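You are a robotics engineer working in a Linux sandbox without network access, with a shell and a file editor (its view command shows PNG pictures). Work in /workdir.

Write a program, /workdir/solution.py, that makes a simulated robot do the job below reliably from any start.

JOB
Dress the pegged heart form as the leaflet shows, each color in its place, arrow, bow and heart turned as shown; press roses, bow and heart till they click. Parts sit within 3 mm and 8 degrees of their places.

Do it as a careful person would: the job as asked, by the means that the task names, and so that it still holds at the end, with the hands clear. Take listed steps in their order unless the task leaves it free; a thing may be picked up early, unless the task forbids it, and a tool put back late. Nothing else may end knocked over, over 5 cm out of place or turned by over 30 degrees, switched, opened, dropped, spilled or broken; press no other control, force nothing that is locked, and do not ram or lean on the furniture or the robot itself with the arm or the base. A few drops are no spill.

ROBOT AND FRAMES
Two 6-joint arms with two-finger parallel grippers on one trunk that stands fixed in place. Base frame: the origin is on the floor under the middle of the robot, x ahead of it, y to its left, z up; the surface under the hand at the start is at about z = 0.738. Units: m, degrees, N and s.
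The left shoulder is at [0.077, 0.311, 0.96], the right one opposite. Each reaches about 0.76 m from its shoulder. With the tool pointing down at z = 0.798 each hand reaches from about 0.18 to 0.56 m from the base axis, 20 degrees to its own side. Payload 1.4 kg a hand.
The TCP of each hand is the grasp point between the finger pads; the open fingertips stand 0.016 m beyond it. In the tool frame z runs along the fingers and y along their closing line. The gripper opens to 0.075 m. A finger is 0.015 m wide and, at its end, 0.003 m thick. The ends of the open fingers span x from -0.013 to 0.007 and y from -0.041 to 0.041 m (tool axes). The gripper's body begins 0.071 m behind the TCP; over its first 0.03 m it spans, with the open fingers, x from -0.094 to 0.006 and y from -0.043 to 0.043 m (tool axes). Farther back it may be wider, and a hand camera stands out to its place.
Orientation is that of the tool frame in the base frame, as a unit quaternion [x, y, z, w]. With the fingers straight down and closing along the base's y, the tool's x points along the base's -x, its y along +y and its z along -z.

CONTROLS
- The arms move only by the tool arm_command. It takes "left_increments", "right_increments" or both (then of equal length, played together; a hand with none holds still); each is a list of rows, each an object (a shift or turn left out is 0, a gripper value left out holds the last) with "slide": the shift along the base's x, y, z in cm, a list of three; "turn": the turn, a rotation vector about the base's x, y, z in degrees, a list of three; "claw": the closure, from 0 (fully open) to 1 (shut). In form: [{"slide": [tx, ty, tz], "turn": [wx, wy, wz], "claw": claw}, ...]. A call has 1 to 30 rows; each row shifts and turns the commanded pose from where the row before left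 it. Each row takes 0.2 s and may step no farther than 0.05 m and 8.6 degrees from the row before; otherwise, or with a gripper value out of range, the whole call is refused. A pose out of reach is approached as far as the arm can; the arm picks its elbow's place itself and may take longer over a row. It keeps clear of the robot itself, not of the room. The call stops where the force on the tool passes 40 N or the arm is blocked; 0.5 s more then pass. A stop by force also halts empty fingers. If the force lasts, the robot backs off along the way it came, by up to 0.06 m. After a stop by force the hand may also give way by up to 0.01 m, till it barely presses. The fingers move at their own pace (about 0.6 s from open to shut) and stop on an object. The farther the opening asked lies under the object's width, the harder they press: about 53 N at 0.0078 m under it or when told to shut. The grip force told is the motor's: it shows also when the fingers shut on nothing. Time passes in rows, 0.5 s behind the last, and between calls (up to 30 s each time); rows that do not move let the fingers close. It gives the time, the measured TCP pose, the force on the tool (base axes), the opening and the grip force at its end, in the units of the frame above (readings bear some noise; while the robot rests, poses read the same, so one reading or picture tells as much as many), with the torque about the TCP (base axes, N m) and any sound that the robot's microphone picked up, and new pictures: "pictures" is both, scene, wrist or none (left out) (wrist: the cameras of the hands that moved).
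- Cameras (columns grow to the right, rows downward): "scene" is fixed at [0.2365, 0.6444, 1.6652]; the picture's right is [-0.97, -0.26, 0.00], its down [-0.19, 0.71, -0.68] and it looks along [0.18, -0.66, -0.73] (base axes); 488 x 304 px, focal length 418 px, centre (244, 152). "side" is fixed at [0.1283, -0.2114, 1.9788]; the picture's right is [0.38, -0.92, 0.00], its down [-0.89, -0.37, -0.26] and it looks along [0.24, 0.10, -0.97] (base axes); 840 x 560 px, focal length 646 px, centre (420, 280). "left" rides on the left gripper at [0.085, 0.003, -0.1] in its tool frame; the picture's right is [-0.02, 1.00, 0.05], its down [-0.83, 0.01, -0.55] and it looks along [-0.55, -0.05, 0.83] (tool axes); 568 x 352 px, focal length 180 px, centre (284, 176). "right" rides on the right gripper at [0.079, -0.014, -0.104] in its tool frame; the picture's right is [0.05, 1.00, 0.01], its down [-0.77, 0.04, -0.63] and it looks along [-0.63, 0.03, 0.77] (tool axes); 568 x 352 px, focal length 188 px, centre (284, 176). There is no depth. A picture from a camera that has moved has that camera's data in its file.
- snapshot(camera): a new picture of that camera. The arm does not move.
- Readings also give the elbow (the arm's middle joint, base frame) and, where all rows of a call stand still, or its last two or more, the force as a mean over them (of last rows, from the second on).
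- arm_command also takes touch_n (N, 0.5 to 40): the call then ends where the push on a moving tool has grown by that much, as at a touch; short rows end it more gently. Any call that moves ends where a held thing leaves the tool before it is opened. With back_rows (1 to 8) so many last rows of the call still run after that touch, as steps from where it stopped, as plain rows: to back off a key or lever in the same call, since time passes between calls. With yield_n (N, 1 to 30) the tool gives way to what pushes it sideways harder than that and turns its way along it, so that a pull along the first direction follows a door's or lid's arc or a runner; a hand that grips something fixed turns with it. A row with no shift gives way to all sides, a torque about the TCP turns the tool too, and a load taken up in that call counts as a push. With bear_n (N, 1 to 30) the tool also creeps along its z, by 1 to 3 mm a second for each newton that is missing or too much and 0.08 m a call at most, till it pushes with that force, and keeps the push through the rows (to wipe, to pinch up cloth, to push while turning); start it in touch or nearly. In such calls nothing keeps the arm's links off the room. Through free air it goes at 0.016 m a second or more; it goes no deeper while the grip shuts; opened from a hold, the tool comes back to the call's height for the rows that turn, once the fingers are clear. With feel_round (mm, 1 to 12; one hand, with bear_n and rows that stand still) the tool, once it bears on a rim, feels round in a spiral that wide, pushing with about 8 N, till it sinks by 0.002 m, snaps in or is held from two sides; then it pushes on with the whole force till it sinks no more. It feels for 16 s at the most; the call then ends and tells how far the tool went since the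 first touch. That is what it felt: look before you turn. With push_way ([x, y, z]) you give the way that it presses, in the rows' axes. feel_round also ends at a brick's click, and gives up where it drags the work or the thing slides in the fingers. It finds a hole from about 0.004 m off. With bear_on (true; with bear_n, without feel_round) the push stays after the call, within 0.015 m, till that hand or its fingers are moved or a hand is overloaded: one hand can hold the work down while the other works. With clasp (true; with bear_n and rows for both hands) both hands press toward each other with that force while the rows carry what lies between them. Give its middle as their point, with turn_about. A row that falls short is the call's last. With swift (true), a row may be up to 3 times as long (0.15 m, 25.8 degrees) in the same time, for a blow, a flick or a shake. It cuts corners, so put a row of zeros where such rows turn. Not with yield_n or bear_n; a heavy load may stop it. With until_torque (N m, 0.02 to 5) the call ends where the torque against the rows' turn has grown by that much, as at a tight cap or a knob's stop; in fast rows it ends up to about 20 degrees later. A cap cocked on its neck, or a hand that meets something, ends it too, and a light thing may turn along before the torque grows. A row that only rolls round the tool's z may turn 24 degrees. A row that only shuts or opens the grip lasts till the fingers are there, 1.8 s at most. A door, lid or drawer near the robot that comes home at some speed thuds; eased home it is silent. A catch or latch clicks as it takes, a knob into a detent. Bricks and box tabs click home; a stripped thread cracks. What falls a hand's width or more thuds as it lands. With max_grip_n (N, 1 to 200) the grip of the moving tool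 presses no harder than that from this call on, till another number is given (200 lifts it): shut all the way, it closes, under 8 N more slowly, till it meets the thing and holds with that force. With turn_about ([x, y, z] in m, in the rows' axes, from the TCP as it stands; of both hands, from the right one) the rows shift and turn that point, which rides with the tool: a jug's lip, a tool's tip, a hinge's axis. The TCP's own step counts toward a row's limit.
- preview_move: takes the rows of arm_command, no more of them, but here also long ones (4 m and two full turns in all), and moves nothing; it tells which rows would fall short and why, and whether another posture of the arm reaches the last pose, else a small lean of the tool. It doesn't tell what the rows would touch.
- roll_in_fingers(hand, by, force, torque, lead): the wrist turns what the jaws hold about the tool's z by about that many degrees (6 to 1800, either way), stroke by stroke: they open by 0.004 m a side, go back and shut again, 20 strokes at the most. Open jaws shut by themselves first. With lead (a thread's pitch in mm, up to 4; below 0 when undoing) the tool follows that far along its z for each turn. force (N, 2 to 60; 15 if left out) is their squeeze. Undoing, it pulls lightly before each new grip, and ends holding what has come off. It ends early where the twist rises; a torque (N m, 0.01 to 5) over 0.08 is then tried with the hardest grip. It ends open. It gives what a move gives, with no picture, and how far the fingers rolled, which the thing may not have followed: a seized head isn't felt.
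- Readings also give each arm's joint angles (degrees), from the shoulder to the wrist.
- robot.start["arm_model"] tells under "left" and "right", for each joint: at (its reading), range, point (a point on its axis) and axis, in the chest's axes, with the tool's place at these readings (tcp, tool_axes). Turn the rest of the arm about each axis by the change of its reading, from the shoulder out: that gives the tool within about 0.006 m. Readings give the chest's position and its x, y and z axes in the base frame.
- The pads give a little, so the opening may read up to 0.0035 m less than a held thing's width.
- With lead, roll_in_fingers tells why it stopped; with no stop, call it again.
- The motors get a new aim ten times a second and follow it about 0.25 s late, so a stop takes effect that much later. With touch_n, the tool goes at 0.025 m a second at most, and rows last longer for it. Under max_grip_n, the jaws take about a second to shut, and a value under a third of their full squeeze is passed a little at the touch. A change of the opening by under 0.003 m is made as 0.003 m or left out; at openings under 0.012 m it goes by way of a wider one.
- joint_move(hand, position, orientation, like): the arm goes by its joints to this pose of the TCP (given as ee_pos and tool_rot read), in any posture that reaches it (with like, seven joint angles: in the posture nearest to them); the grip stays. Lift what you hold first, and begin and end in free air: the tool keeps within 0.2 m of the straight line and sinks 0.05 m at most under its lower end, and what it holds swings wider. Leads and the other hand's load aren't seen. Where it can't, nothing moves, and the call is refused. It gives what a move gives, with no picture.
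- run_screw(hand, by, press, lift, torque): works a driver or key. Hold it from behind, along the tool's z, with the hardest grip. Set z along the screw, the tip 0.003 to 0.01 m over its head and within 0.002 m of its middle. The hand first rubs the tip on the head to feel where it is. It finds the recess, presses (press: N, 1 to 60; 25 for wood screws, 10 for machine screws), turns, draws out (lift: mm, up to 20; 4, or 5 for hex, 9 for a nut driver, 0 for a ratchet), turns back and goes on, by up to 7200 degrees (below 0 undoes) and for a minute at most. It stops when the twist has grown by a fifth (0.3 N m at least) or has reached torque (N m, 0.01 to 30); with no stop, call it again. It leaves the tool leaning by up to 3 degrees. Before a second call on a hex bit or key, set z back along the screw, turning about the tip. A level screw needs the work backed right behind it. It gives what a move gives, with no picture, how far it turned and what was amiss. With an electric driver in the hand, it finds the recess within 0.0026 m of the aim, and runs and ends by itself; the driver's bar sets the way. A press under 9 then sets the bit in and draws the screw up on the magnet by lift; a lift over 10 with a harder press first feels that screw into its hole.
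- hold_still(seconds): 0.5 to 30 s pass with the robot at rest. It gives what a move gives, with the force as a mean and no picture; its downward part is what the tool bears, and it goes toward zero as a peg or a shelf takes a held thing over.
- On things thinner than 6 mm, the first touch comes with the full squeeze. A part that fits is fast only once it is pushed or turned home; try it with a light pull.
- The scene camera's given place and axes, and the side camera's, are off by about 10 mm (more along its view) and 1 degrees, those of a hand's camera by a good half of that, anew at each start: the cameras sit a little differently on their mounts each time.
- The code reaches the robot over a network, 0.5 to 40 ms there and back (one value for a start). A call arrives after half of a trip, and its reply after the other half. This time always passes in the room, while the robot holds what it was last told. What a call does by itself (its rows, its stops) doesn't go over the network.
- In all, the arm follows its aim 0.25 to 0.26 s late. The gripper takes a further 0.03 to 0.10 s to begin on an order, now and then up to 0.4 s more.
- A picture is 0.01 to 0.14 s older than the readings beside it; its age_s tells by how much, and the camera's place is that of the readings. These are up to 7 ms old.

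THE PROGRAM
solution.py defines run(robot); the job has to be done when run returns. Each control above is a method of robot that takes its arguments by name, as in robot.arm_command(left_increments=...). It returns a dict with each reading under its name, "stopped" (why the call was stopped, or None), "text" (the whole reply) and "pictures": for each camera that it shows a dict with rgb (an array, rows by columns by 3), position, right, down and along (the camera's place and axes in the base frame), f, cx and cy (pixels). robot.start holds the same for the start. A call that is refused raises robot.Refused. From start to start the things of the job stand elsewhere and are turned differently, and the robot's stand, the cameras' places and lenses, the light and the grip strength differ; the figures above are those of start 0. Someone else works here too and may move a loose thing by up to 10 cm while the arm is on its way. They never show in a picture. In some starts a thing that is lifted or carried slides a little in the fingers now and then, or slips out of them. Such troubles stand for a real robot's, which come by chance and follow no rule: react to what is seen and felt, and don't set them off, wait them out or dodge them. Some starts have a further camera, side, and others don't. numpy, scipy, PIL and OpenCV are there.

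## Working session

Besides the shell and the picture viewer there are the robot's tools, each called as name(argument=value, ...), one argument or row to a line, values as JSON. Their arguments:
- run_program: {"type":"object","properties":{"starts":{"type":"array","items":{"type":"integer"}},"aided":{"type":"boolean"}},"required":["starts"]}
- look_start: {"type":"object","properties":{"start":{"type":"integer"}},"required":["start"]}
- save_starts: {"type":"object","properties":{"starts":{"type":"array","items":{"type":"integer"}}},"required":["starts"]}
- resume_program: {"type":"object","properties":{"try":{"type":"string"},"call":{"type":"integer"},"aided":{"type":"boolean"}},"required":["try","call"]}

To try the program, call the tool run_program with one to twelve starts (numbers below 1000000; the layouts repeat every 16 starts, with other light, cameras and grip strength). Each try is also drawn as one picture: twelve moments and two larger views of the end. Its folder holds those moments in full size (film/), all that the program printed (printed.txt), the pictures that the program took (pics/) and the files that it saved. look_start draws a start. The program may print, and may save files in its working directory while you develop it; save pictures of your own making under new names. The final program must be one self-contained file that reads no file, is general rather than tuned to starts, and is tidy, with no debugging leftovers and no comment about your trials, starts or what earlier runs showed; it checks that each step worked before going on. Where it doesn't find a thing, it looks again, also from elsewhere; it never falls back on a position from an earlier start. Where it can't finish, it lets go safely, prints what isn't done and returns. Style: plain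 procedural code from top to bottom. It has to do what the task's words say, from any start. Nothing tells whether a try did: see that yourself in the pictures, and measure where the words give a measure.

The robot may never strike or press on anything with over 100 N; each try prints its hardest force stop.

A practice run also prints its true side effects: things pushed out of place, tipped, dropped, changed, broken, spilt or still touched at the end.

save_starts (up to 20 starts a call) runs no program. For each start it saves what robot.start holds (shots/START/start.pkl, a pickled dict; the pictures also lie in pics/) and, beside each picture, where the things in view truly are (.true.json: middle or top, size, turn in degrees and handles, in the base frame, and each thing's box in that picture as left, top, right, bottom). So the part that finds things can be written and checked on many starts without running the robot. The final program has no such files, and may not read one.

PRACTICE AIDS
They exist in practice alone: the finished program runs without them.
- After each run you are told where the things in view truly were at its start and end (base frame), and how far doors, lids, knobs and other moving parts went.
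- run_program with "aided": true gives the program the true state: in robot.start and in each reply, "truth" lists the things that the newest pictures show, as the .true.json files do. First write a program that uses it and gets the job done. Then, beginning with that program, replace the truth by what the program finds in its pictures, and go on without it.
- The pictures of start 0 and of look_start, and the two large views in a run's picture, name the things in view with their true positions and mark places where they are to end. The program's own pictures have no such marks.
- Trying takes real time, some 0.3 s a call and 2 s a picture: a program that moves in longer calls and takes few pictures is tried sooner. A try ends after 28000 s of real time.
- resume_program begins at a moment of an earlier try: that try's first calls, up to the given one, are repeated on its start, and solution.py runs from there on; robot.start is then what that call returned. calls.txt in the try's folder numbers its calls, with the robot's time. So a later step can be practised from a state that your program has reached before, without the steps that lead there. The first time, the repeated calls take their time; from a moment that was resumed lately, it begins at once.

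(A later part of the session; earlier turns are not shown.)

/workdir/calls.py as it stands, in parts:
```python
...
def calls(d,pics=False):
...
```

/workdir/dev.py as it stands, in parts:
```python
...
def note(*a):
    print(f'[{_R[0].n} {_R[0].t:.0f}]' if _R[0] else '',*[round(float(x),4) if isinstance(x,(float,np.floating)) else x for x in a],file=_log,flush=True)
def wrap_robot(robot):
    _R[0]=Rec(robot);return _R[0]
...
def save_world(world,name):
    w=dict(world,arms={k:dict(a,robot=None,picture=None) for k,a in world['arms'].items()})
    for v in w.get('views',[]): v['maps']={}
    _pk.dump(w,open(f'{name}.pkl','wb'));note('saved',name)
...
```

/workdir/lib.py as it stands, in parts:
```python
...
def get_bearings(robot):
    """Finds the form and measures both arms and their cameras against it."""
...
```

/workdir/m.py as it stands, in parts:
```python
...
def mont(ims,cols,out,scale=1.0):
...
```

```bash
cd /workdir && cat src/40_calib.py src/45_survey.py
```

```text
# ---------------------------------------------------------------- measuring the robot against the form

# Outline of the right hand's shut fingers, and of the slide that rides with the first, in the tool frame.
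FINGER_LINES = [
    (-1, [[6.3, -23.2, -70.8], [7.1, -22.6, -55.1], [8.7, -20.5, -50.9], [8.4, -6.0, -16.0], [8.1, -4.4, -6.0],
          [8.2, -1.3, 10.8], [6.2, 0.5, 13.0]], 0),
    (1, [[6.1, 0.4, 13.3], [7.9, 1.9, 10.9], [7.8, 4.9, -6.0], [7.9, 6.6, -15.6], [8.1, 21.4, -51.4],
         [7.9, 23.6, -56.5], [7.7, 23.8, -63.2]], 0),
    (-1, [[6.2, 0.5, 13.0], [-7.8, 0.2, 13.1], [-37.8, -0.1, -34.9]], 60),
    (1, [[-45.1, 2.1, -30.7], [-6.1, 0.5, 13.8], [6.1, 0.4, 13.3]], 60),
    (-1, [[6.8, 4.4, -65.4], [6.7, 34.4, -65.7]], 60)]


def finger_edges(arm, width):
    """Points on the fingers' outline at this opening, and the outline's direction there."""
    points, tangents = [], []
    for side, corners, seen_from in FINGER_LINES:
        corners = np.array(corners) + [0, side * width / MM / 2, 0]
        for a, b in zip(corners, corners[1:]) if width >= (seen_from - 5) * MM else ():
            count = int(np.clip(norm(b - a) / 3, 2, 8))
            points += [a + (b - a) * (i + 0.5) / count for i in range(count)]
            tangents += [b - a] * count
    mirror = np.array([1, -arm["side"], 1]) * MM
    return points * mirror, tangents * mirror * arm["side"]


def measure_mount(arm, views):
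    """Finds how the camera sits on the hand from the fingers' outline, open and shut."""
    blends = []
    for group in ([v for v in views if v["width"] > 0.07], [v for v in views if v["width"] < 0.003]):
        if group:
            blends.append(dict(group[0], rgb=np.mean([v["rgb"] for v in group], 0, np.float32), maps={},
                               width=np.mean([v["width"] for v in group])))
    change, spread = np.zeros(6), np.array([4 * MM, 4 * MM, 10 * MM, 0.7 * DEG, 0.7 * DEG, 0.7 * DEG])
    for reach in (30, 20, 12, 12, 6, 3, 2, 2):
        matches = []
        for view in blends:
            view["camera"] = arm["mount"] @ twist(change)
            points, tangents = finger_edges(arm, view["width"])
            pixels, normals = picture_normals(view, points, tangents)
            found, fall = find_edges(view, "dark", pixels, normals, reach)
            matches.append((view, points, found, normals * (fall > 0.12)[:, None]))

        def misses(x):
            return np.concatenate([((project(view, points, arm["mount"] @ twist(x)) - found) * normals).sum(1)
                                   for view, points, found, normals in matches])
        change = robust_step(misses, change, spread, max(0.3, reach / 6))[0]
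    arm["mount"] = arm["mount"] @ twist(change)


def spot_form(view, height):
    """Searches a picture for the ring of leaves. Gives the pose of a form of nominal size, or None."""
    green = tint(view, "green")
    blobs = (green - cv2.blur(green, (25, 25)) > 0.07) & (view["free"] > 0) & (green > 0.12)
    _, _, stats, centres = cv2.connectedComponentsWithStats(blobs.astype(np.uint8), connectivity=4)
    ways = on_level(view, centres, height) - view["camera"][:3, 3]
    areas = stats[:, 4] * (ways @ view["camera"][:3, 2]) ** 3 / view["f"] ** 2 / np.abs(ways[:, 2]) / MM ** 2
    likely = (areas > 110) & (areas < 650) & (stats[:, 4] > 6) & (norm(ways, axis=1) < 0.65)
    centres, spots = centres[likely], (ways[likely] + view["camera"][:3, 3])[:, :2] @ [1, 1j]
    leaves = layers(LEAVES[:, :2], 0) * MM
    ring, guesses = leaves[:, :2] @ [1, 1j], []
    for (a, b), skip in itertools.product(itertools.permutations(spots, 2), (1, 2)):
        if 0.04 * skip < abs(b - a) < 0.08 * skip:
            turn = (b - a) / (np.roll(ring, -skip) - ring)
            gaps = np.abs((a + turn[:, None] * (ring - ring[:, None]))[..., None] - spots)
            scores = np.exp(-(gaps.min(2) / 0.014) ** 2).sum(1) * (np.abs(np.log(np.abs(turn))) < 0.3)
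            guesses += [(scores[i], gaps[i]) for i in np.argsort(-scores)[:2]]
    best, best_score = None, 6.0
    for _, gaps in sorted(guesses, key=lambda guess: -guess[0])[:12]:
        paired, partner = gaps.min(1) < 0.015, gaps.argmin(1)
        if paired.sum() < 4:
            continue
        turn, middle = np.linalg.lstsq(np.c_[ring, np.ones(14)][paired], spots[partner[paired]], rcond=None)[0]
        pose, change = frame([middle.real, middle.imag, height], spin(2, np.angle(turn))), np.zeros(6)
        for _ in range(4):
            def misses(x):
                return (project(view, carry(nudged(pose, x), leaves)) - centres[partner])[paired].ravel()
            change = robust_step(misses, change, np.repeat([0.04, 0.1], 3), 1.5)[0]
            gaps = norm(project(view, carry(nudged(pose, change), leaves))[:, None] - centres, axis=2)
            paired, partner = gaps.min(1) < 5, gaps.argmin(1)
        score = np.exp(-(gaps.min(1) / 2.5) ** 2).sum()
        if score > best_score and lean(nudged(pose, change)) < 15 * DEG:
            best, best_score = nudged(pose, change), score
    return best


def form_outline(view, pose, scale=1.0):
    """The leaves' edges and the band's: at its top where its side faces away, at its foot where that side shows."""
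    local, outlines = dict(view, camera=inv(pose) @ view["camera"]), []
    for name, points, outward in FORM_EDGES:
        points = points * scale * MM
        shows = (name == "warm") & (((local["camera"][:3, 3] - points) * outward).sum(1, keepdims=True) > 0)
        points = points - shows * UP * (FORM_HEIGHT - 0.7) * scale * MM
        outlines.append((name, points, picture_normals(local, points, np.cross(UP, outward))[1] * (1 - 0.6 * shows)))
    return outlines


def sight_form(view, world):
    """Notes in a view where its picture shows the form, taking the form to be of nominal size."""
    loose = np.repeat([0.03, 0.1], 3)
    guess = spot_form(view, world["form"][2, 3])
    if guess is not None:
        pose, information, fitting, tried = fit_edges([view], form_outline, guess, view["camera"], loose, (4, 2, 1.5))
        if fitting >= max(60, 0.6 * tried):
            doubt = 2 * inv(information + np.diag(loose ** -2)) + np.diag(np.repeat([0.5 * MM, 0.06 * DEG], 3) ** 2)
            view["sighting"] = (inv(pose) @ view["camera"], np.linalg.cholesky(inv(doubt)).T)
    return "sighting" in view


def calibrate(world, views):
    """Finds the form's pose and size and both arms' errors from all pictures that show the form."""
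    arms, seen = world["arms"], [view for view in views if "sighting" in view]
    spread = np.r_[np.array([1, 1, 1.5, 3, 2, 4]) * DEG, [8 * MM] * 3, np.array([0.03, 0.12, 0.18, 0.1]) * DEG]
    guess = seen[-1]["camera"] @ inv(seen[-1]["sighting"][0])

    def unpack(x):
        form = frame(guess[:3, 3] + 0.1 * x[:3], spin(2, heading(guess) + x[3]))
        return form, 1 + 0.06 * x[4], {"left": x[5:18] * spread, "right": x[18:] * spread}

    def misses(x):
        form, scale, errors = unpack(x)
        rows = [x]
        for view in seen:
            arm, (camera, weights) = arms[view["hand"]], view["sighting"]
            by_joints = true_pose(arm, view["joints"], view["slack"], errors[arm["name"]]) @ arm["mount"]
            off = inv(form @ frame(camera[:3, 3] * scale, camera[:3, :3])) @ by_joints
            miss = weights @ np.r_[off[:3, 3], off[2, 1], off[0, 2], off[1, 0]]
            rows.append(miss / (1 + miss @ miss / 50) ** 0.25)
        return np.concatenate(rows)
    result = least_squares(misses, np.zeros(31), method="lm", ftol=1e-4)
    world["form"], world["scale"], errors = unpack(result.x)
    world["board"] = world["form"][2, 3] - FORM_HEIGHT * MM * world["scale"]
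    for name, arm in arms.items():
        arm["errors"] = errors[name]
        arm["pose"] = true_pose(arm, arm["joints"], arm["slack"])
    for view in views:
        place_view(view, arms[view["hand"]])
    return np.median(np.abs(result.fun[31:]))


def viewpoint(arm, target, distance, rotation, ahead=22 * DEG):
    """The tool pose at which the camera sees a point, that far ahead of the tool's own direction."""
    way = np.array([-np.sin(ahead), 0, np.cos(ahead)])
    return frame(target - rotation @ (arm["mount"][:3, 3] + distance * way), rotation)


def usable(world, arm, blocks, pose, margin):
    joints = readings_for(arm, pose)
    return joint_room(joints) > 3 * DEG and clearance(world, arm, blocks, joints, OPENING) > margin


def look_round(world, arm, shutting=False):
    """Pictures of the table from high up; if asked, with the fingers open and shut by turns."""
    near = [(0.27, swing, 5) for swing in (50, 20, -10, -35, -60)]
    far = [(0.37, swing, 12) for swing in (-50, -30, -10, 10, 35)]
    views = []
    for index, (reach, swing, tilt) in enumerate(near + far):
        swing = swing * DEG * arm["side"]
        pose = frame(arm["base"] + [reach * np.cos(swing), reach * np.sin(swing), 0.04], tool_turn(swing, tilt * DEG))
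        travel(world, arm, pose, 0 if shutting and index in (1, 3) else OPENING, rest=3, picture=True)
        views.append(look(arm))
    return views


def study_form(world, arm, count=11):
    """Pictures of the form from many sides."""
    chance, blocks, poses = np.random.default_rng(1), obstacles(world, arm), []
    for _ in range(3000):
        target = carry(world["form"], np.r_[chance.uniform(-0.06, 0.06, 2), 0])
        turn = tool_turn(*(chance.uniform([-70, -20, -22], [70, 35, 22]) * DEG + [bearing(arm, target), 0, 0]))
        pose = viewpoint(arm, target, chance.uniform(0.22, 0.45), turn)
        low, beyond = pose[2, 3] < world["form"][2, 3] + 0.09, carry(inv(world["form"]), pose[:3, 3])[1] > 0.06
        if not low and not beyond and usable(world, arm, blocks, pose, 0.03):
            poses.append(pose)
        if len(poses) == 2 * count:
            break
    poses, views = sorted(poses, key=lambda pose: norm(pose[:3, 3] - world["form"][:3, 3]))[:count], []
    while poses:
        nearest = np.argmin([np.abs(readings_for(arm, pose) - arm["joints"]).max() for pose in poses])
        travel(world, arm, poses.pop(nearest), rest=3, picture=True)
        views.append(look(arm))
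    return views


def get_bearings(robot):
    """Finds the form and measures both arms and their cameras against it."""
    arms = {name: new_arm(robot, name) for name in ("left", "right")}
    world = dict(arms=arms, form=frame([0, 0, TABLE_HEIGHT + 0.028]), table=TABLE_HEIGHT + 0.04, furniture=[], parts=[])
    views = []
    for arm in arms.values():
        park(world, arms["right" if arm["name"] == "left" else "left"])
        seen = look_round(world, arm, shutting=True)
        measure_mount(arm, seen)
        for view in seen:
            place_view(view, arm)
        views += seen
    if not sum(sight_form(view, world) for view in views):
        return None
    for arm in (arms["right"], arms["left"]):
        calibrate(world, views)
        seen = study_form(world, arm)
        for view in seen:
            sight_form(view, world)
        views += seen
        park(world, arm)
    world["misfit"] = calibrate(world, views)
    world["table"], world["views"] = world["board"] - BOARD_THICKNESS, views
    return world
```

```bash
cd /workdir && cat src/50_parts.py src/60_plan.py src/70_handle.py
```

```text
# ---------------------------------------------------------------- finding the parts

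FLAT = np.array([8 * MM, 8 * MM, 0.3 * MM, 0.1 * DEG, 0.1 * DEG, 10 * DEG])


def pieces_of(world, kind):
    return [(name, corners * world["scale"] * MM) for name, corners in SHAPES[kind]]


def in_hand(view):
    """The view as seen from the tool frame."""
    return dict(view, camera=inv(view["tool"]) @ view["camera"])


def outline_of(view, pieces, pose, kind):
    """A part's outline; that of a bloom counts for little, as its petals are uneven."""
    return [(name, points, normals * (0.15 if (kind, name) == ("rose", "pale") else 1))
            for name, points, normals in silhouette(view, pieces, pose)]


def fit_part(world, kind, pose, views, spread, reaches, pivot=None):
    """Lays a part's outline on pictures. Gives its pose, and the share of the outline that fits."""
    pieces = pieces_of(world, kind)
    pose, _, fitting, tried = fit_edges(views, lambda view, placed: outline_of(view, pieces, placed, kind), pose,
                                        pose if pivot is None else pivot, spread, reaches)
    return pose, fitting / tried


def hidden_by(world, view, parts, margin=2):
    """The view with these parts masked out."""
    pieces = [carry(part["pose"], corners) for part in parts for _, corners in pieces_of(world, part["kind"])]
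    return dict(view, free=view["free"] * ~cover(view, pieces, margin))


def fit_work(world, view, pose, pivot, spread, reaches):
    """Lays the form, with its bare pegs and the parts that are on it, on a picture."""
    mounted, size = [part for part in world["parts"] if "place" in part], world["scale"] * MM
    pieces = [("dark green", layers(circle(PEG_RADIUS - 0.1, peg, 10), 0, 8.2) * size) for peg in PEGS]
    pieces += [("bloom" if (part["kind"], name) == ("rose", "pale") else name, carry(part["place"], corners))
               for part in mounted for name, corners in pieces_of(world, part["kind"])]

    def edges(view, placed):
        free = np.float32(~cover(view, [carry(placed, corners) for _, corners in pieces], 3))
        outlines = [outline for outline in silhouette(view, pieces, placed, 3.0) if outline[0] != "bloom"]
        for name, points, normals in form_outline(view, placed, world["scale"]):
            seen = sample(free, project(view, carry(placed, points))[:, None])[:, 0] > 0.9
            outlines.append((name, points[seen], normals[seen]))
        return outlines
    view = hidden_by(world, view, [part for part in world["parts"] if "place" not in part], 4)
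    pose, _, fitting, tried = fit_edges([view], edges, pose, pivot, spread, reaches)
    return pose, fitting / max(tried, 50)


# ---------------------------------------------------------------- choosing grasps

# Ways to grip the flat parts: the point between the fingers (mm), the fingertips' height, the hand's heading
# in the part's frame, the part's width there, and a cost.
GRIPS = {"heart": [((0, 0), 4, 0, 45, 0.1), ((-6.2, 3.3), 4, 44.4, 44, 0), ((6.2, 3.3), 4, -44.4, 44, 0),
                   ((0, 9), 4, 90, 51, 0.8)],
         "bow": [((0, 0), 6.5, 0, 21, 0), ((0, 0), 6.5, 15, 21, 0.4), ((0, 0), 6.5, -15, 21, 0.4),
                 ((0, -8), 5, 90, 68.5, 1.5), ((24.7, -3.5), 6, -32, 20, 2.5), ((-24.7, -3.5), 6, 32, 20, 2.5)],
         "arrow": [((x, 0), 3.5, 0, 16.4, (x / 60) ** 2) for x in (0, 25, -25, 50, -50, 70, -70)]}
BLOOM_WIDTH, BLOOM_HEIGHT = 44, 27


def grasps(world, arm, kind, pose):
    """Tool poses that hold a part which lies so, each with the part's width there and a cost."""
    size = world["scale"] * MM
    if kind != "rose":
        for ((x, y), tip, yaw, width, cost), back, tilt in itertools.product(GRIPS[kind], (0, 180), range(-20, 46, 5)):
            height = (tip + 15 * np.cos(tilt * DEG) + 7 * abs(np.sin(tilt * DEG))) * MM
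            if width * size < OPENING - 4 * MM:
                yield (pose @ frame([x * size, y * size, height], tool_turn((yaw + back) * DEG, tilt * DEG)),
                       width * size, cost + ((tilt - 5) / 30) ** 2)
        return
    point = carry(pose, UP * BLOOM_HEIGHT * size)
    ground = part_balls("rose", pose, world["scale"])[:, 2].min()
    if np.sin(lean(pose)) < 0.2:
        yaws = bearing(arm, point) + np.arange(-105, 106, 15) * DEG
    else:
        yaws = np.arctan2(pose[1, 2], pose[0, 2]) + np.array([0, np.pi])
    for yaw, tilt in itertools.product(yaws, [*range(-45 if lean(pose) > 0.2 else -20, 46, 5), 48]):
        tool = frame(point, tool_turn(yaw, tilt * DEG))
        sunk = ground + 4 * MM - carry(tool, FINGER[:, :3])[:, 2].min()
        back = max(sunk / np.cos(tilt * DEG), 6 * MM if tilt > 40 else 0)
        yield tool @ frame([0, 0, -back]), BLOOM_WIDTH * size, 0


def opening_for(width):
    return min(width + 12 * MM, OPENING)


def awkwardness(arm, blocks, tool, width):
    """The cost of coming down to a tool pose; infinite where the arm can't."""
    joints = readings_for(arm, tool)
    room = np.minimum(joints - LOWEST, HIGHEST - joints) - np.array([2, 2, 2, 4, 4, 4]) * DEG
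    if room.min() < 0:
        return np.inf
    balls = arm_balls(arm, joints, opening_for(width))
    gaps = gaps_to(blocks, balls)
    near = blocks[gaps < 0.06]
    if gaps.min() < 1 * MM or min(gaps_to(near, balls + [0, 0, up, 0]).min() for up in (0.012, 0.025, 0.04)) < 1 * MM:
        return np.inf
    return (3 * np.exp(-gaps / (4 * MM)).sum() + np.exp(-room / (10 * DEG)).sum()
            + 0.3 * (joints[5] / (90 * DEG)) ** 2 + (joints[4] / (40 * DEG)) ** 2)


def holds(world, arm, part, pose):
    """The ways for an arm to pick up a part that lies so, cheapest first: cost, tool pose, width."""
    blocks, best = obstacles(world, arm, (part, *world["arms"].values())), {}
    for index, (tool, width, cost) in enumerate(grasps(world, arm, part["kind"], pose)):
        cost += awkwardness(arm, blocks, tool, width)
        key = tuple(np.round(pose[:3, 2] @ tool[:3, :3] * 20)) if part["kind"] == "rose" else index
        if cost < best.get(key, (np.inf,))[0]:
            best[key] = cost, tool, width
    return sorted(best.values(), key=lambda hold: hold[0])


def setting(arm, blocks, kind, grip, width, target):
    """The best way to bring a held part to a target: the cost, and the part's pose, which for a rose may be turned."""
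    targets = [target]
    if kind == "rose":
        ahead = heading(target @ inv(grip)) + np.pi
        targets = [nudged(target, np.r_[0, 0, 0, 0, 0, bearing(arm, target[:3, 3]) - ahead + turn])
                   for turn in np.arange(-105, 106, 15) * DEG]
    return min(((awkwardness(arm, blocks, each @ inv(grip), width), each) for each in targets), key=lambda way: way[0])


def direct_move(world, part, pose, target):
    """The best way for one arm to take a part from a pose to its place, or None."""
    moves = []
    for arm in world["arms"].values():
        blocks = obstacles(world, arm, (part, *world["arms"].values()))
        for cost, tool, width in holds(world, arm, part, pose):
            grip = inv(tool) @ pose
            if part["kind"] == "rose":
                # The camera has to see the socket under the bloom.
                slant = np.arctan2(-grip[0, 2], -grip[2, 2]) / DEG
                cost += ((slant - 22) / (18 if slant > 22 else 10)) ** 2 if 3 < slant < 50 else np.inf
            if cost < min([move["cost"] for move in moves], default=np.inf):
                extra, goal = setting(arm, blocks, part["kind"], grip, width, target)
                if extra < np.inf:
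                    moves.append(dict(cost=cost + extra, arm=arm, part=part, grip=grip, width=width, goal=goal, final=True))
    return min(moves, key=lambda move: move["cost"], default=None)


def place_of(world, spot):
    return frame(np.array(spot[:3]) * world["scale"] * MM, spin(2, spot[3]))


# ---------------------------------------------------------------- handling

LEVERS = {"rose": 0.0, "heart": 0.02, "bow": 0.02, "arrow": 0.116}


def sight_part(world, arm, part, earlier=()):
    """Measures a lying part afresh, from where the hand is."""
    view = look(arm)
    pose, share = fit_part(world, part["kind"], part["pose"], [view], FLAT, (8, 5, 3, 1.5))
    note("sight", part["name"], show(between(part["pose"], pose)), share)  #D
    shot(world, view, [(part["kind"], pose)], "sight")  #D
    part["pose"] = pose
    return view


def check_grip(world, arm):
    """Measures how the part sits in the fingers. Gives the picture."""
    view, part = look(arm), arm["load"]
    upward = arm["pose"][2, :3]
    ahead = unit(np.cross([0, 1, 0], upward))
    pivot = frame([0, 0, 0], np.array([ahead, np.cross(upward, ahead), upward]).T)
    spread = np.array([3 * MM, 3 * MM, 0.1 * MM, DEG, DEG, 0.01 * DEG])
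    if part["kind"] != "rose":
        spread = np.array([3 * MM, 3 * MM, 0.3 * MM, 2 * DEG, 1 * DEG, 6 * DEG])
    grip, share = fit_part(world, part["kind"], arm["grip"], [in_hand(view)], spread, (6, 4, 2, 1.5), pivot)
    note("grip", show(between(inv(pivot) @ arm["grip"], inv(pivot) @ grip)), share, arm["width"], true_tilt(world, part))  #D
    arm["grip"], part["pose"] = grip, arm["pose"] @ grip
    return view


def pick(world, move):
    arm, part = move["arm"], move["part"]
    park(world, world["arms"]["left" if arm["name"] == "right" else "right"])
    travel(world, arm, raised(part["pose"] @ inv(move["grip"]), 0.05), opening_for(move["width"]), 2, picture=True)
    sight_part(world, arm, part)
    glide(arm, raised(part["pose"] @ inv(move["grip"]), 0.027), rest=2, picture=True)
    sight_part(world, arm, part)
    glide(arm, part["pose"] @ inv(move["grip"]), 0.006, rest=2, picture=True)
    sight_part(world, arm, part)
    goal = part["pose"] @ inv(move["grip"])
    note("down", show(between(goal, arm["pose"])))  #D
    steer(arm, np.eye(4), goal, LEVERS[part["kind"]] / 3, 1.0 * MM, goal[:3, 2])
    command(arm, [arm["joints"]], 0, rest=3, picture=True)
    if abs(arm["width"] + MM - move["width"]) > 7 * MM:
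        raise RuntimeError("the fingers did not close on the part")
    arm.update(load=part, grip=inv(arm["pose"]) @ part["pose"])
    check_grip(world, arm)
    glide(arm, raised(arm["pose"], 0.04))


def locate_place(world, view, place):
    """Where this picture shows a place on the form."""
    spread = np.repeat([4 * MM, 0.7 * DEG], 3)
    form, share = fit_work(world, view, world["form"], world["form"] @ place, spread, (7, 4, 2, 1.5))
    note("form", show(between(world["form"] @ place, form @ place)), share)  #D
    return form @ place


def lower(arm, seat, top):
    """Lets the part down: by the shoulder alone till it is past the peg's top, then straight on to its seat."""
    point = (arm["pose"] @ arm["grip"])[:3, 3]
    motion, start = motion_matrix(arm, arm["joints"], point)[:3], arm["joints"] + np.eye(6)[1] * 1.1 * FRICTION[1]
    middle = min(top - 3 * MM, point[2])
    entered = start + np.eye(6)[1] * (middle - point[2]) / motion[2, 1]
    seated = entered + np.linalg.lstsq(motion * [0, 1, 0, 1, 0, 0], UP * (seat - 2 * MM - middle), rcond=1e-6)[0]
    command(arm, [*np.linspace(start, entered, 4), *np.linspace(entered, seated, 4)], picture=True)


def press(arm, forces):
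    """Pushes the held part straight down, harder and harder, till it clicks. Tells whether it did."""
    clicks, joints = arm["clicks"], arm["joints"]
    give = motion_matrix(arm, joints, (arm["pose"] @ arm["grip"])[:3, 3])[2] / STIFFNESS
    for force in forces:
        command(arm, np.linspace(arm["aim"], joints - force * give, 3)[1:], rest=2)
        if arm["clicks"] > clicks:
            break
    note("pressed", force, arm["force"], arm["clicks"] > clicks)  #D
    command(arm, np.linspace(arm["aim"], joints, 4)[1:])
    return arm["clicks"] > clicks


def seat(world, move, place):
    """Puts the held part on its peg and presses it home. Tells whether it is."""
    arm, part, size = move["arm"], move["part"], world["scale"] * MM
    clicks, turn = arm["clicks"], inv(world["form"] @ place) @ move["goal"]
    travel(world, arm, raised(move["goal"] @ inv(arm["grip"]), 0.045), rest=2, picture=True)
    goal = locate_place(world, check_grip(world, arm), place) @ turn
    glide(arm, raised(goal @ inv(arm["grip"]), 0.015), 0.007, rest=1)
    command(arm, [arm["joints"]], picture=True)
    goal = locate_place(world, check_grip(world, arm), place) @ turn
    for attempt in range(6):
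        top = raised(goal, 9.2 * size)
        note("before", show(between(goal, part["pose"])))  #D
        steer(arm, arm["grip"], top, LEVERS[part["kind"]], 0.45 * MM)
        lower(arm, goal[2, 3], top[2, 3])
        view = check_grip(world, arm)
        goal = locate_place(world, view, place) @ turn
        note("LOWERED", attempt, show(between(goal, part["pose"])), arm["force"])  #D
        shot(world, view, [(part["kind"], part["pose"]), ("peg", goal)], "low")  #D
        height = part["pose"][2, 3] - goal[2, 3]
        if arm["clicks"] > clicks:
            return True
        if height < 4.5 * MM:
            if part["kind"] == "arrow":
                press(arm, (5,))
                return True
            if press(arm, (10, 15, 20, 26, 32)):
                return True
        else:
            # It rests on the peg's top, which tells how far from the camera it is.
            ray = part["pose"][:3, 3] - view["camera"][:3, 3]
            part["pose"][:3, 3] += ray * np.clip(9.2 * size - height, -4 * MM, 4 * MM) / ray[2]
            arm["grip"] = inv(arm["pose"]) @ part["pose"]
    return False


def let_go(arm):
    arm["load"] = None
    command(arm, [arm["joints"]], opening_for(arm["width"]), rest=2)
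    glide(arm, raised(arm["pose"], 0.05))
```

```bash
cd /workdir && cat dev.py e8.py build.py ed.py last.sh calls.py fake.py tr.py
```

```text
# ---- development only
import pickle as _pk, time as _time
np.set_printoptions(precision=2,suppress=True,linewidth=200)
class Rec:
    def __init__(s,robot):
        s.r=robot;s.start=robot.start;s.Refused=robot.Refused;s.f=open('calls.pkl','wb');s.last=robot.start;s.n=0;s.t=robot.start.get('t',0);s.put('start',{},robot.start)
    def put(s,name,k,r):
        r=dict(r);r['pictures']={a:dict(b,rgb=cv2.imencode('.png',b['rgb'],[cv2.IMWRITE_PNG_COMPRESSION,1])[1]) for a,b in r.get('pictures',{}).items()}
        _pk.dump((name,k,r),s.f);s.f.flush()
    def __getattr__(s,name):
        def f(**k):
            try: r=getattr(s.r,name)(**k)
            except s.Refused as e:
                s.put(name,k,{'refused':str(e)});note('REFUSED',name,str(e)[:200]);raise
            s.n+=1;s.put(name,k,r);s.last=r;s.t=r.get('t',s.t)
            x=[l for l in r['text'].split('\n') if not l.startswith(('t:','left_','right_','chest','left joints','right joints'))]
            if name!='preview_move' and (x or r['stopped']): note('  reply:',r['stopped'],x)
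            return r
        return f
_log=open('log.txt','w');_R=[None]
def note(*a):
    print(f'[{_R[0].n} {_R[0].t:.0f}]' if _R[0] else '',*[round(float(x),4) if isinstance(x,(float,np.floating)) else x for x in a],file=_log,flush=True)
def wrap_robot(robot):
    _R[0]=Rec(robot);return _R[0]
def things(name): return [t for t in _R[0].last.get('truth',[]) if t['name'].endswith(name)]
def tool_at(p,yaw,tilt): return frame(p,spin(2,yaw*DEG)@spin(1,-tilt*DEG)@DOWN)
def save_world(world,name):
    w=dict(world,arms={k:dict(a,robot=None,picture=None) for k,a in world['arms'].items()})
    for v in w.get('views',[]): v['maps']={}
    _pk.dump(w,open(f'{name}.pkl','wb'));note('saved',name)
def load_world(robot,path):
    w=_pk.load(open(path,'rb'))
    for a in w['arms'].values(): a['robot']=robot;a.setdefault('chest',[0,0,.96])
    return w
def truth_parts(world,T=None):
    T=T or _R[0].last['truth'];f=[t for t in T if 'form' in t['name']]
    if f and 'G' not in world: f=f[0];world['G']=world['form']@inv(frame([*f['centre'][:2],f['foot_top_z'][0]+.02*world['scale']],spin(2,f['yaw']*DEG)))
    o=[];s=world['scale']*MM
    for t in T:
        k=t['name'].split()[-1]
        if k in SHAPES:
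            off,dy={'rose':((0,0),0),'heart':((-2,1),-24.3),'bow':((-4,12.5),0),'arrow':((1,0),0)}[k]
            o.append(dict(kind=k,pose=world['G']@frame(t['centre'],spin(2,t['yaw']*DEG)@spin(0,t['tilt']*DEG))@frame([off[0]*s,off[1]*s,-t['size'][2]/2],spin(2,dy*DEG))))
    return o
_shots=[0]
def shot(world,view,items,tag='',half=None):
    P=[project(view,carry(T,p)) for k,T in items for _,p,_ in silhouette(view,pieces_of(world,k) if k!='peg' else [('x',layers(circle(2.5),0,9)*MM)],T)]
    uv=np.vstack(P) if P else view['centre'][None];c=(uv.min(0)+uv.max(0))/2;h=half or np.abs(uv-c).max()*1.2+6
    im=cv2.warpAffine(view['rgb'],np.array([[h/150,0,c[0]-h],[0,h/150,c[1]-h]]),(300,300),flags=cv2.INTER_CUBIC|cv2.WARP_INVERSE_MAP)
    for u in (uv-c+h)*150/h: cv2.circle(im,(int(u[0]+.5),int(u[1]+.5)),0,(255,255,0))
    im=im[::-1,::-1,::-1].copy();cv2.putText(im,f'{_R[0].n if _R[0] else ""} {tag}',(3,14),0,.45,(255,255,0));cv2.imwrite(f's{_shots[0]:03d}.png',im);_shots[0]+=1
def show(c): return np.asarray(c)*np.repeat([1e3,1/DEG],3)
def true_tilt(world,part):
    T=things(part['kind'])
    if not T: return ''
    t=min(T,key=lambda t:norm(t['centre']-part['pose'][:3,3]));return f"true tilt {t['tilt']} yaw {t['yaw']} mine {lean(part['pose'])/DEG:.1f}"
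def start_truth(i):
    import json,glob
    o=[]
    for f in glob.glob(f'/workdir/shots/{i}/pics/*.true.json'):
        for t in json.load(open(f))['things']:
            t.pop('box',None)
            if t not in o:o.append(t)
    return o
def run(robot):
    robot=wrap_robot(robot);world=load_world(robot,'/workdir/runs/007_start0/w0.pkl');world['views']=[]
    world['parts']=truth_parts(world,start_truth(0))
    for p in world['parts']:p['name']=p['kind'] if p['kind']!='rose' else 'pink rose'
    near=lambda x,y:min(world['parts'],key=lambda p:norm(p['pose'][:2,3]-[x,y]))
    for x in((.673,.02),(.517,.12),(.466,.075)):near(*x)['name']='red rose'
    for x in((.58,.139),(.447,.154),(.509,.004),(.307,-.019)):near(*x)['name']='cream rose'
    for i,(name,spot) in enumerate(STEPS):
        place=place_of(world,spot);save_world(world,f'w{i}')
        m=min([m for p in world['parts'] if p['name']==name and 'place' not in p and (m:=direct_move(world,p,p['pose'],world['form']@place))],key=lambda m:m['cost'])
        note('=====',name,m['arm']['name'],m['cost']);pick(world,m)
        ok=seat(world,m,place);let_go(m['arm']);m['part'].update(place=place,pose=world['form']@place)
        if not ok:break
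import glob,sys
def source(extra=(),debug=True):
    s=''.join(open(f).read() for f in sorted(glob.glob('/workdir/src/*.py'))+list(extra))
    return s if debug else ''.join(l for l in s.splitlines(True) if not l.rstrip().endswith('#D'))
if __name__=='__main__':
    open('/workdir/lib.py','w').write(source(debug=False))
    if sys.argv[1:]!=['lib']: open('/workdir/solution.py','w').write(source(sys.argv[1:],bool(sys.argv[1:])).rstrip()+'\n')
import glob
def F(f): return glob.glob(f'/workdir/src/{f}*')[0] if f[0].isdigit() else '/workdir/'+f
def sub(f,a,b,new):
    f=F(f);s=open(f).read();i=s.index(a);j=s.index(b,i+1) if b else len(s);open(f,'w').write(s[:i]+new+s[j:])
def rep(f,a,b):
    f=F(f);s=open(f).read();assert s.count(a)==1,(f,a,s.count(a));open(f,'w').write(s.replace(a,b))
d=$(ls -d runs/* | tail -1); echo $d; cut -c1-${2:-330} $d/log.txt | grep -v "${1:-zzzz}"; ls $d/s[0-9]*.png >/dev/null 2>&1 && python3 m.py 6 0.9 $(ls $d/s[0-9]*.png | head -${3:-24})
import pickle,cv2
def calls(d,pics=False):
    f=open(f'/workdir/runs/{d}/calls.pkl','rb')
    while True:
        try: n,k,r=pickle.load(f)
        except (EOFError,pickle.UnpicklingError): return
        if pics:
            for p in r.get('pictures',{}).values(): p['rgb']=cv2.imdecode(p['rgb'],1)
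        yield n,k,r
from lib import *
import pickle,time,sys
from tr import truth
from mont import load
np.set_printoptions(precision=2,suppress=True,linewidth=200)
src=open('dev.py').read();exec(src[src.index('def truth_parts'):src.index('_shots=')])
class R: pass
def colours(i,parts):
    c=[]
    for p in parts:
        v=[]
        for cam in('side','scene'):
            P=load(i)['pictures'][cam];d=carry(p['pose'],[0,0,.03])-P['position'];u=np.array([d@P['right'],d@P['down']])/(d@P['along'])*P['f']+[P['cx'],P['cy']]
            import json
            for t in json.load(open(f'shots/{i}/pics/000_{cam}.true.json'))['things']:
                if 'box' in t and 'rose' in t['name'] and norm(np.array(t['centre'][:2])-carry(p['pose'],[0,0,.019])[:2])<.02:
                    l,t_,r,b=t['box'];x=P['rgb'][t_:b,l:r].reshape(-1,3)/np.median(P['rgb'].reshape(-1,3),0);x=x[np.argsort(-x[:,0])[:len(x)//3]].mean(0);v.append(np.log(x[0]/x[1]))
        c.append(v[0] if v else 0)
    for k,j in enumerate(np.argsort(c)[::-1]): parts[j]['name']=('red' if k<3 else 'pink' if k<7 else 'cream')+' rose'
def fake(i):
    r=R();r.start=load(i);T=truth(i);f=[t for t in T if 'form' in t['name']][0];s=f['size'][0]/.308
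    w=dict(arms={h:new_arm(r,h) for h in('left','right')},scale=s,form=frame([*f['centre'][:2],f['foot_top_z'][0]+.02*s],spin(2,f['yaw']*DEG)),board=f['foot_top_z'][0],table=f['foot_top_z'][0]-.0087,furniture=[])
    w['parts']=truth_parts(w,T)
    for p in w['parts']:p['name']=p['kind']
    colours(i,[p for p in w['parts'] if p['kind']=='rose'])
    return w
def desc(m):
    a=m['arm'];T=m['part']['pose']@inv(m['grip']);U=m['goal']@inv(m['grip'])
    return f"{a['name'][0].upper()}{np.degrees(np.arcsin(-T[2,0])):.0f}/{readings_for(a,T)[5]/DEG:.0f}/{readings_for(a,U)[5]/DEG:.0f}"+(f"w{m['width']/MM:.0f}x{inv(m['grip'])[0,3]/MM:.0f}" if m['part']['kind']!='rose' else '')+f"={m['cost']:.1f}"
if __name__=='__main__':
  for i in range(16):
    w=fake(i);o=[];t=time.time()
    for name,spot in STEPS:
        C=[p for p in w['parts'] if p['name']==name and 'place' not in p];Q=w['form']@place_of(w,spot)
        M=[m for p in C if (m:=direct_move(w,p,p['pose'],Q))]
        if M: m=min(M,key=lambda m:m['cost']);p=m['part'];o.append(desc(m))
        else: p=max(C,key=lambda p:lean(p['pose']));o.append(f'NO({name} {lean(p["pose"])/DEG:.0f})')
        p['pose']=Q;p['place']=place_of(w,spot)
    print(i,' '.join(o),round(time.time()-t))
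import json,glob,sys
def truth(i):
    out=[]
    for f in glob.glob(f'shots/{i}/pics/*.true.json'):
        for t in json.load(open(f))['things']:
            t.pop('box',None)
            if t not in out: out.append(t)
    return out
if __name__=='__main__':
  for i in map(int,sys.argv[1:]):
    T=truth(i)
    r=[t for t in T if 'rose' in t['name']]
    print('==',i,len(r),'roses',r[0]['size'],'x',min(t['centre'][0] for t in r),max(t['centre'][0] for t in r),'y',min(t['centre'][1] for t in r),max(t['centre'][1] for t in r),'tilts',[t['tilt'] for t in r if t['tilt']])
    print('   ',' | '.join(f"{t['name'].split()[-1]} {t['centre']} {t['yaw']} {t['tilt'] or ''}" for t in T if 'rose' not in t['name']))
```

View /workdir/start0/pics/000_side.png

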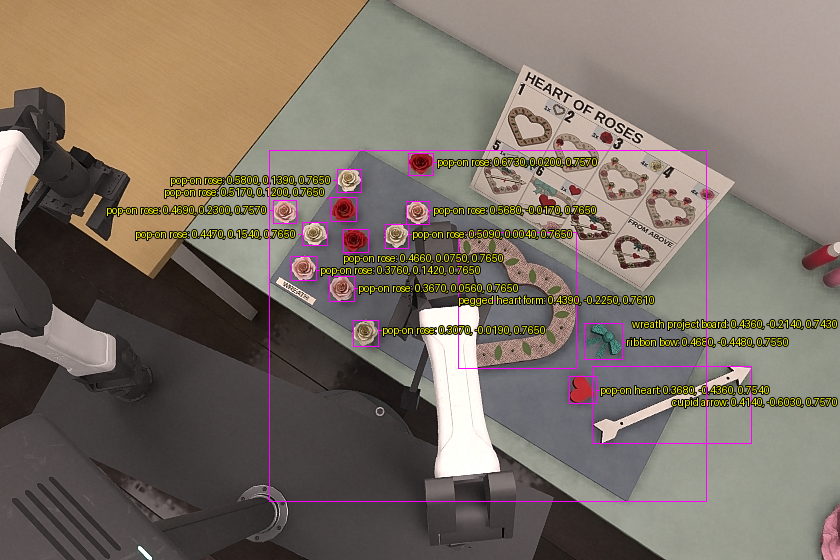

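```bash
cd /workdir && ls runs && ls runs/014_start0 | head -50 && cat runs/014_start0/log.txt | cut -c1-200 && cat m.py mont.py && df -h . | tail -1
```

```text
003_start0
004_start0
005_start0
005_start13
005_start3
005_start6
006_start0
007_start0
007_start13
007_start8
008_start0
009_start0
010_start0
011_start0
012_start0
013_start0
014_start0
calls.pkl
calls.txt
film
film.png
log.txt
pics
printed.txt
s000.png
s001.png
s002.png
s003.png
s004.png
s005.png
s006.png
s007.png
solution.py
w0.pkl
w1.pkl
[0 102] saved w0
[0 102] ===== red rose right 0.8155
[1 108] sight red rose [-2.65 -0.24  0.08 -0.   -0.   -0.41] 0.5926
[2 110] sight red rose [-1.14  1.71  0.08  0.    0.01  3.07] 0.7117
[3 112] sight red rose [ 0.2   0.01 -0.   -0.01  0.    0.15] 0.7054
[3 112] down [ 0.84 -1.71  3.62 -0.13 -0.35 -0.5 ]
[8 119] grip [ 0.48  1.1  -0.    0.1   0.32  0.  ] 0.7368 0.0416 true tilt 0 yaw -39.0 mine 0.0
[10 125] grip [-0.12 -0.26 -0.   -0.46  0.66 -0.  ] 0.8021 0.0416 true tilt 0 yaw -105.0 mine 0.9
[10 125] form [-0.05  1.84 -0.48 -0.15  0.08  0.12] 0.9945
[12 127] grip [-0.11  0.13 -0.   -0.26  0.34  0.  ] 0.8105 0.0416 true tilt 0 yaw -105.0 mine 0.9
[12 127] form [ 0.81  0.12  0.26 -0.2  -0.17 -0.03] 0.9329
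[12 127] before [-4.34  1.57 12.2   0.26  1.41 -0.13]
[22 142] grip [-0.02  0.05  0.   -0.03  0.19  0.  ] 0.8316 0.0416 true tilt 1 yaw -105.0 mine 0.9
[22 142] form [ 1.16  0.36 -0.17 -0.19 -0.16  0.03] 0.9172
[22 142] LOWERED 0 [-1.08 -0.54  8.65 -0.1   1.17 -0.4 ] [-7.2 -0.2 11.9]
[22 142] before [-1.35 -0.48  8.87 -0.1   1.17 -0.4 ]
[32 156] grip [-0.05 -0.09  0.   -0.11  0.39  0.  ] 0.7447 0.0416 true tilt 1 yaw -105.0 mine 1.3
[32 156] form [ 0.3   0.92  0.12 -0.19 -0.06  0.09] 0.9
[32 156] LOWERED 1 [ 0.51  0.05  0.5   0.3   1.72 -0.3 ] [-0.5 -0.3  4. ]
[34 159]   reply: None ['heard: snap']
[34 159] pressed 15 [ 2.  -0.2 12.7] True
[37 162] saved w1
[37 162] ===== red rose left 1.2472
[39 170] sight red rose [ 4.24  3.05  0.   -0.   -0.   -5.24] 0.2892
[40 171] sight red rose [ 5.72 -3.1  -0.   -0.   -0.   -0.82] 0.2759
[41 173] sight red rose [ 8.18 -2.26  0.03  0.   -0.   -2.26] 0.2234
[41 173] down [-9.14 -0.06  1.51  0.07 -0.13  2.25]
import sys,numpy as np,cv2
from PIL import Image
def mont(ims,cols,out,scale=1.0):
    ims=[np.array(Image.open(i).convert('RGB')) if isinstance(i,str) else i for i in ims]
    ims=[np.dstack([i]*3) if i.ndim==2 else i for i in ims]
    if scale!=1: ims=[cv2.resize(i,None,fx=scale,fy=scale,interpolation=cv2.INTER_CUBIC if scale>1 else cv2.INTER_AREA) for i in ims]
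    h=max(i.shape[0] for i in ims);w=max(i.shape[1] for i in ims)
    rows=(len(ims)+cols-1)//cols
    o=np.zeros((rows*h,cols*w,3),np.uint8)
    for k,i in enumerate(ims): o[k//cols*h:k//cols*h+i.shape[0],k%cols*w:k%cols*w+i.shape[1]]=i
    Image.fromarray(o).save(out)
if __name__=='__main__':
    mont(sys.argv[3:],int(sys.argv[1]),'/workdir/v/m.png',float(sys.argv[2]))
import pickle,numpy as np,cv2,sys
from PIL import Image
def load(i): return pickle.load(open(f'shots/{i}/start.pkl','rb'))
if __name__=='__main__':
    for g in range(4):
        ims=[]
        for i in range(g*4,g*4+4):
            s=load(i); print(i,{k:(v['rgb'].shape,v['f']) for k,v in s['pictures'].items()})
            ims.append(cv2.resize(s['pictures']['side']['rgb'],(840,560)))
        Image.fromarray(np.vstack([np.hstack(ims[:2]),np.hstack(ims[2:])])).save(f'v/side{g}.png')
/dev/vda        252G  2.8G   79G   4% /
```

```bash
cd /workdir && python3 tr.py $(seq 0 15) | cut -c1-260; cat > q1.py <<'E'
from calls import *
from m import mont
ims=[]
for i,(n,k,r) in enumerate(calls('014_start0',True)):
    for h,p in r.get('pictures',{}).items():
        if i in(1,3,39,41) and h in('left','right'): ims.append(p['rgb'][::-1,::-1].copy())
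mont(ims,2,'v/m.png',1.4)
E
python3 q1.py
```

```text
== 0 11 roses [0.043, 0.043, 0.037] x 0.307 0.673 y -0.019 0.23 tilts []
    form [0.439, -0.225, 0.761] -104.0  | arrow [0.414, -0.603, 0.757] -45.0  | bow [0.468, -0.448, 0.755] -119.0  | heart [0.368, -0.436, 0.754] 29.0  | board [0.436, -0.214, 0.743] -99.0 
== 1 11 roses [0.047, 0.047, 0.04] x 0.344 0.663 y -0.011 0.254 tilts []
    form [0.487, -0.19, 0.764] -89.0  | arrow [0.484, -0.525, 0.759] 24.0  | bow [0.558, -0.409, 0.757] -108.0  | heart [0.362, -0.411, 0.756] -115.0  | board [0.484, -0.179, 0.744] -88.0 
== 2 11 roses [0.045, 0.045, 0.038] x 0.34 0.644 y -0.094 0.107 tilts []
    form [0.451, -0.314, 0.763] -99.0  | arrow [0.409, -0.663, 0.758] -176.0  | bow [0.485, -0.543, 0.756] -117.0  | heart [0.36, -0.495, 0.755] -82.0  | board [0.445, -0.308, 0.743] -97.0 
== 3 11 roses [0.045, 0.045, 0.039] x 0.252 0.591 y 0.097 0.36 tilts [180]
    form [0.357, -0.09, 0.764] -89.0  | arrow [0.283, -0.518, 0.758] -34.0 6 | bow [0.365, -0.347, 0.757] -123.0  | heart [0.217, -0.338, 0.757] 79.0  | board [0.35, -0.109, 0.745] -103.0 
== 4 11 roses [0.042, 0.042, 0.036] x 0.295 0.606 y 0.008 0.196 tilts []
    form [0.383, -0.168, 0.759] -99.0  | arrow [0.306, -0.48, 0.754] 177.0  | bow [0.478, -0.625, 0.744] -32.0  | heart [0.257, -0.421, 0.752] -30.0  | board [0.365, -0.172, 0.74] -100.0 
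== 5 11 roses [0.043, 0.043, 0.037] x 0.326 0.656 y 0.073 0.289 tilts []
    form [0.467, -0.124, 0.762] -91.0  | arrow [0.568, -0.507, 0.758] -151.0  | bow [0.568, -0.347, 0.756] -107.0  | heart [0.472, -0.325, 0.755] 176.0 
== 6 11 roses [0.048, 0.048, 0.041] x 0.252 0.62 y 0.099 0.335 tilts []
    form [0.503, -0.092, 0.757] -75.0  | arrow [0.619, -0.456, 0.752] 53.0  | bow [0.608, -0.3, 0.75] -97.0  | heart [0.406, -0.295, 0.749] -1.0  | board [0.49, -0.103, 0.737] -77.0 
== 7 11 roses [0.045, 0.045, 0.039] x 0.316 0.654 y 0.005 0.208 tilts []
    form [0.48, -0.227, 0.761] -83.0  | arrow [0.471, -0.582, 0.757] -5.0  | bow [0.541, -0.439, 0.757] -110.0  | heart [0.363, -0.632, 0.745] 13.0  | board [0.473, -0.216, 0.742] -90.0 
== 8 11 roses [0.045, 0.045, 0.039] x 0.191 0.586 y 0.12 0.499 tilts []
    form [0.491, 0.018, 0.767] -46.0  | arrow [0.651, -0.314, 0.763] 42.0  | bow [0.661, -0.145, 0.761] -80.0  | heart [0.473, -0.213, 0.76] -28.0  | board [0.483, 0.021, 0.748] -60.0 
== 9 11 roses [0.044, 0.044, 0.038] x 0.237 0.535 y -0.155 0.118 tilts []
    form [0.347, -0.33, 0.754] -99.0  | arrow [0.304, -0.731, 0.746] -29.0 4 | bow [0.388, -0.537, 0.748] -118.0  | heart [0.306, -0.573, 0.747] -85.0  | board [0.348, -0.312, 0.735] -98.0 
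== 10 11 roses [0.043, 0.043, 0.037] x 0.182 0.537 y -0.031 0.262 tilts []
    form [0.374, -0.182, 0.758] -67.0  | arrow [0.349, -0.509, 0.754] -173.0  | bow [0.441, -0.411, 0.752] -105.0  | heart [0.326, -0.404, 0.751] -98.0  | board [0.355, -0.192, 0.739] -85.0 
== 11 11 roses [0.045, 0.045, 0.038] x 0.231 0.582 y 0.003 0.276 tilts [180]
    form [0.472, -0.129, 0.766] -80.0  | arrow [0.588, -0.518, 0.762] 165.0 5 | bow [0.592, -0.347, 0.76] -96.0  | heart [0.466, -0.412, 0.758] 4.0  | board [0.471, -0.146, 0.747] -76.0 
== 12 11 roses [0.043, 0.043, 0.036] x 0.332 0.619 y -0.123 0.154 tilts [180]
    form [0.391, -0.303, 0.755] -97.0  | arrow [0.324, -0.658, 0.75] -9.0  | bow [0.401, -0.525, 0.749] -123.0  | heart [0.462, -0.593, 0.748] -16.0  | board [0.384, -0.297, 0.736] -103.0 
== 13 11 roses [0.043, 0.043, 0.037] x 0.229 0.523 y -0.153 0.121 tilts [180, 180]
    form [0.301, -0.311, 0.759] -119.0  | arrow [0.231, -0.739, 0.746] -11.0  | bow [0.327, -0.554, 0.753] -121.0  | heart [0.139, -0.563, 0.752] 116.0  | board [0.303, -0.326, 0.74] -101.0 
== 14 11 roses [0.043, 0.043, 0.037] x 0.327 0.645 y 0.013 0.281 tilts []
    form [0.41, -0.126, 0.761] -90.0  | arrow [0.322, -0.494, 0.757] -14.0  | bow [0.431, -0.386, 0.755] -118.0  | heart [0.251, -0.53, 0.754] -127.0  | board [0.396, -0.147, 0.742] -98.0 
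== 15 11 roses [0.045, 0.045, 0.038] x 0.282 0.547 y -0.018 0.232 tilts []
    form [0.471, -0.181, 0.772] -75.0  | arrow [0.527, -0.602, 0.767] 135.0 3 | bow [0.558, -0.412, 0.766] -103.0  | heart [0.436, -0.46, 0.765] -171.0  | board [0.464, -0.2, 0.753] -83.0 
```

View /workdir/v/m.png

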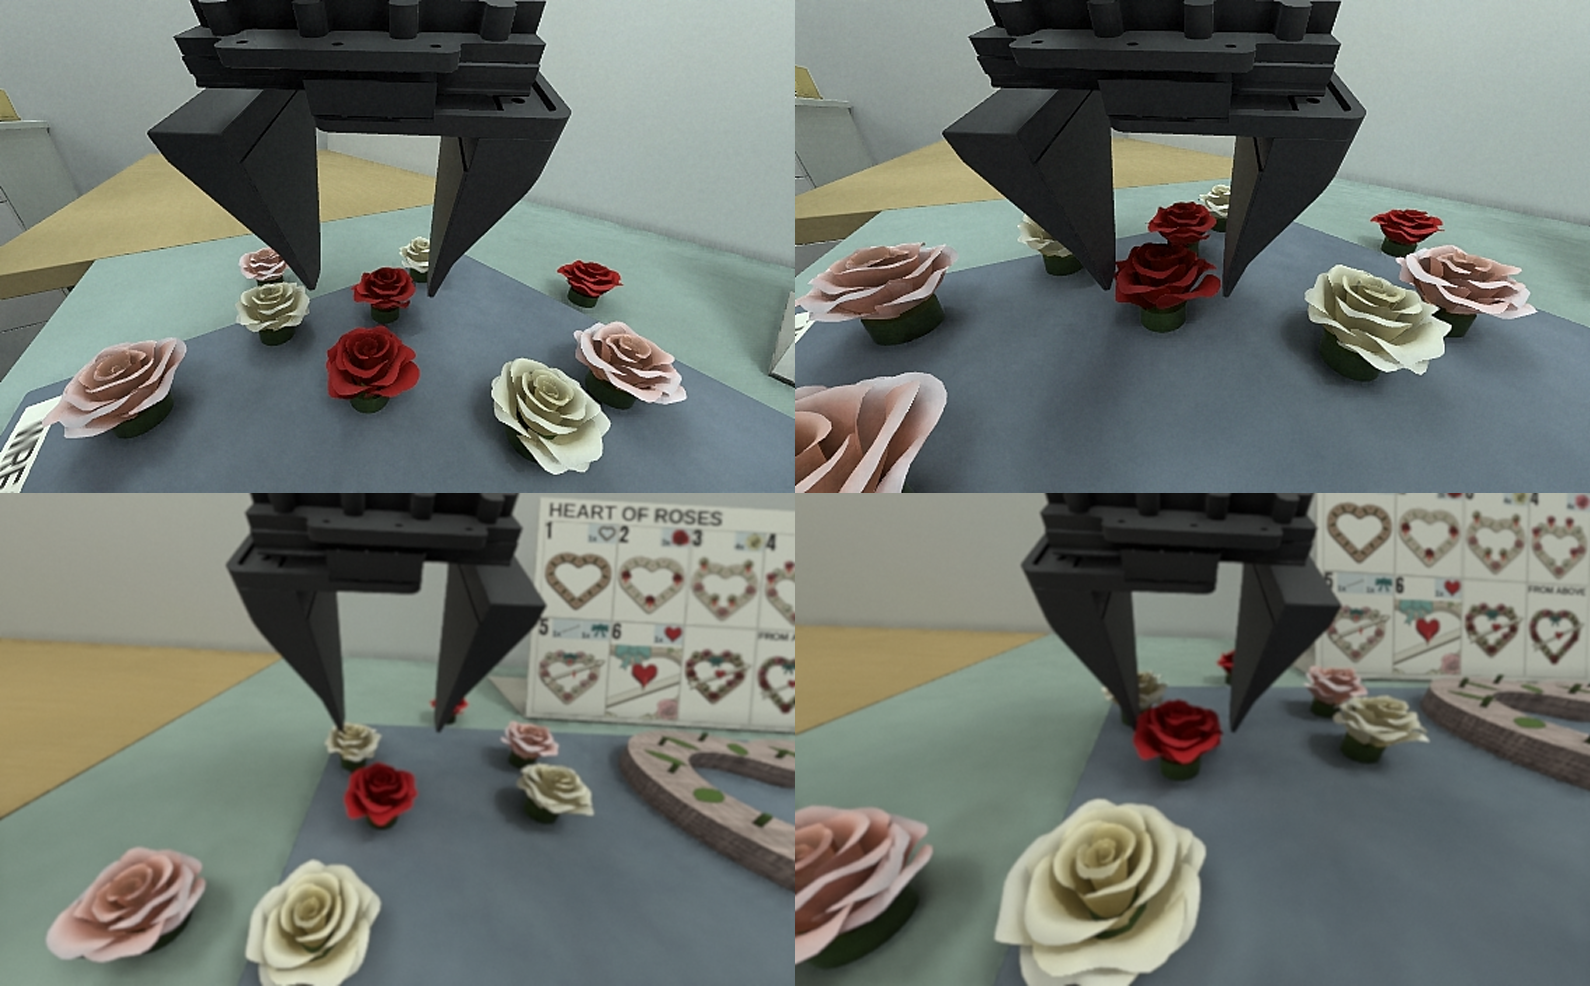

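```bash
cd /workdir && cat > e9.py <<'E'
def run(robot):
    robot=wrap_robot(robot);t=_time.process_time();world=get_bearings(robot);save_world(world,'w0')
    note(world['misfit'],world['scale'],sum('sighting' in v for v in world['views']),len(world['views']),_time.process_time()-t)
E
python3 build.py dev.py e9.py
```

```text
(no output)
```

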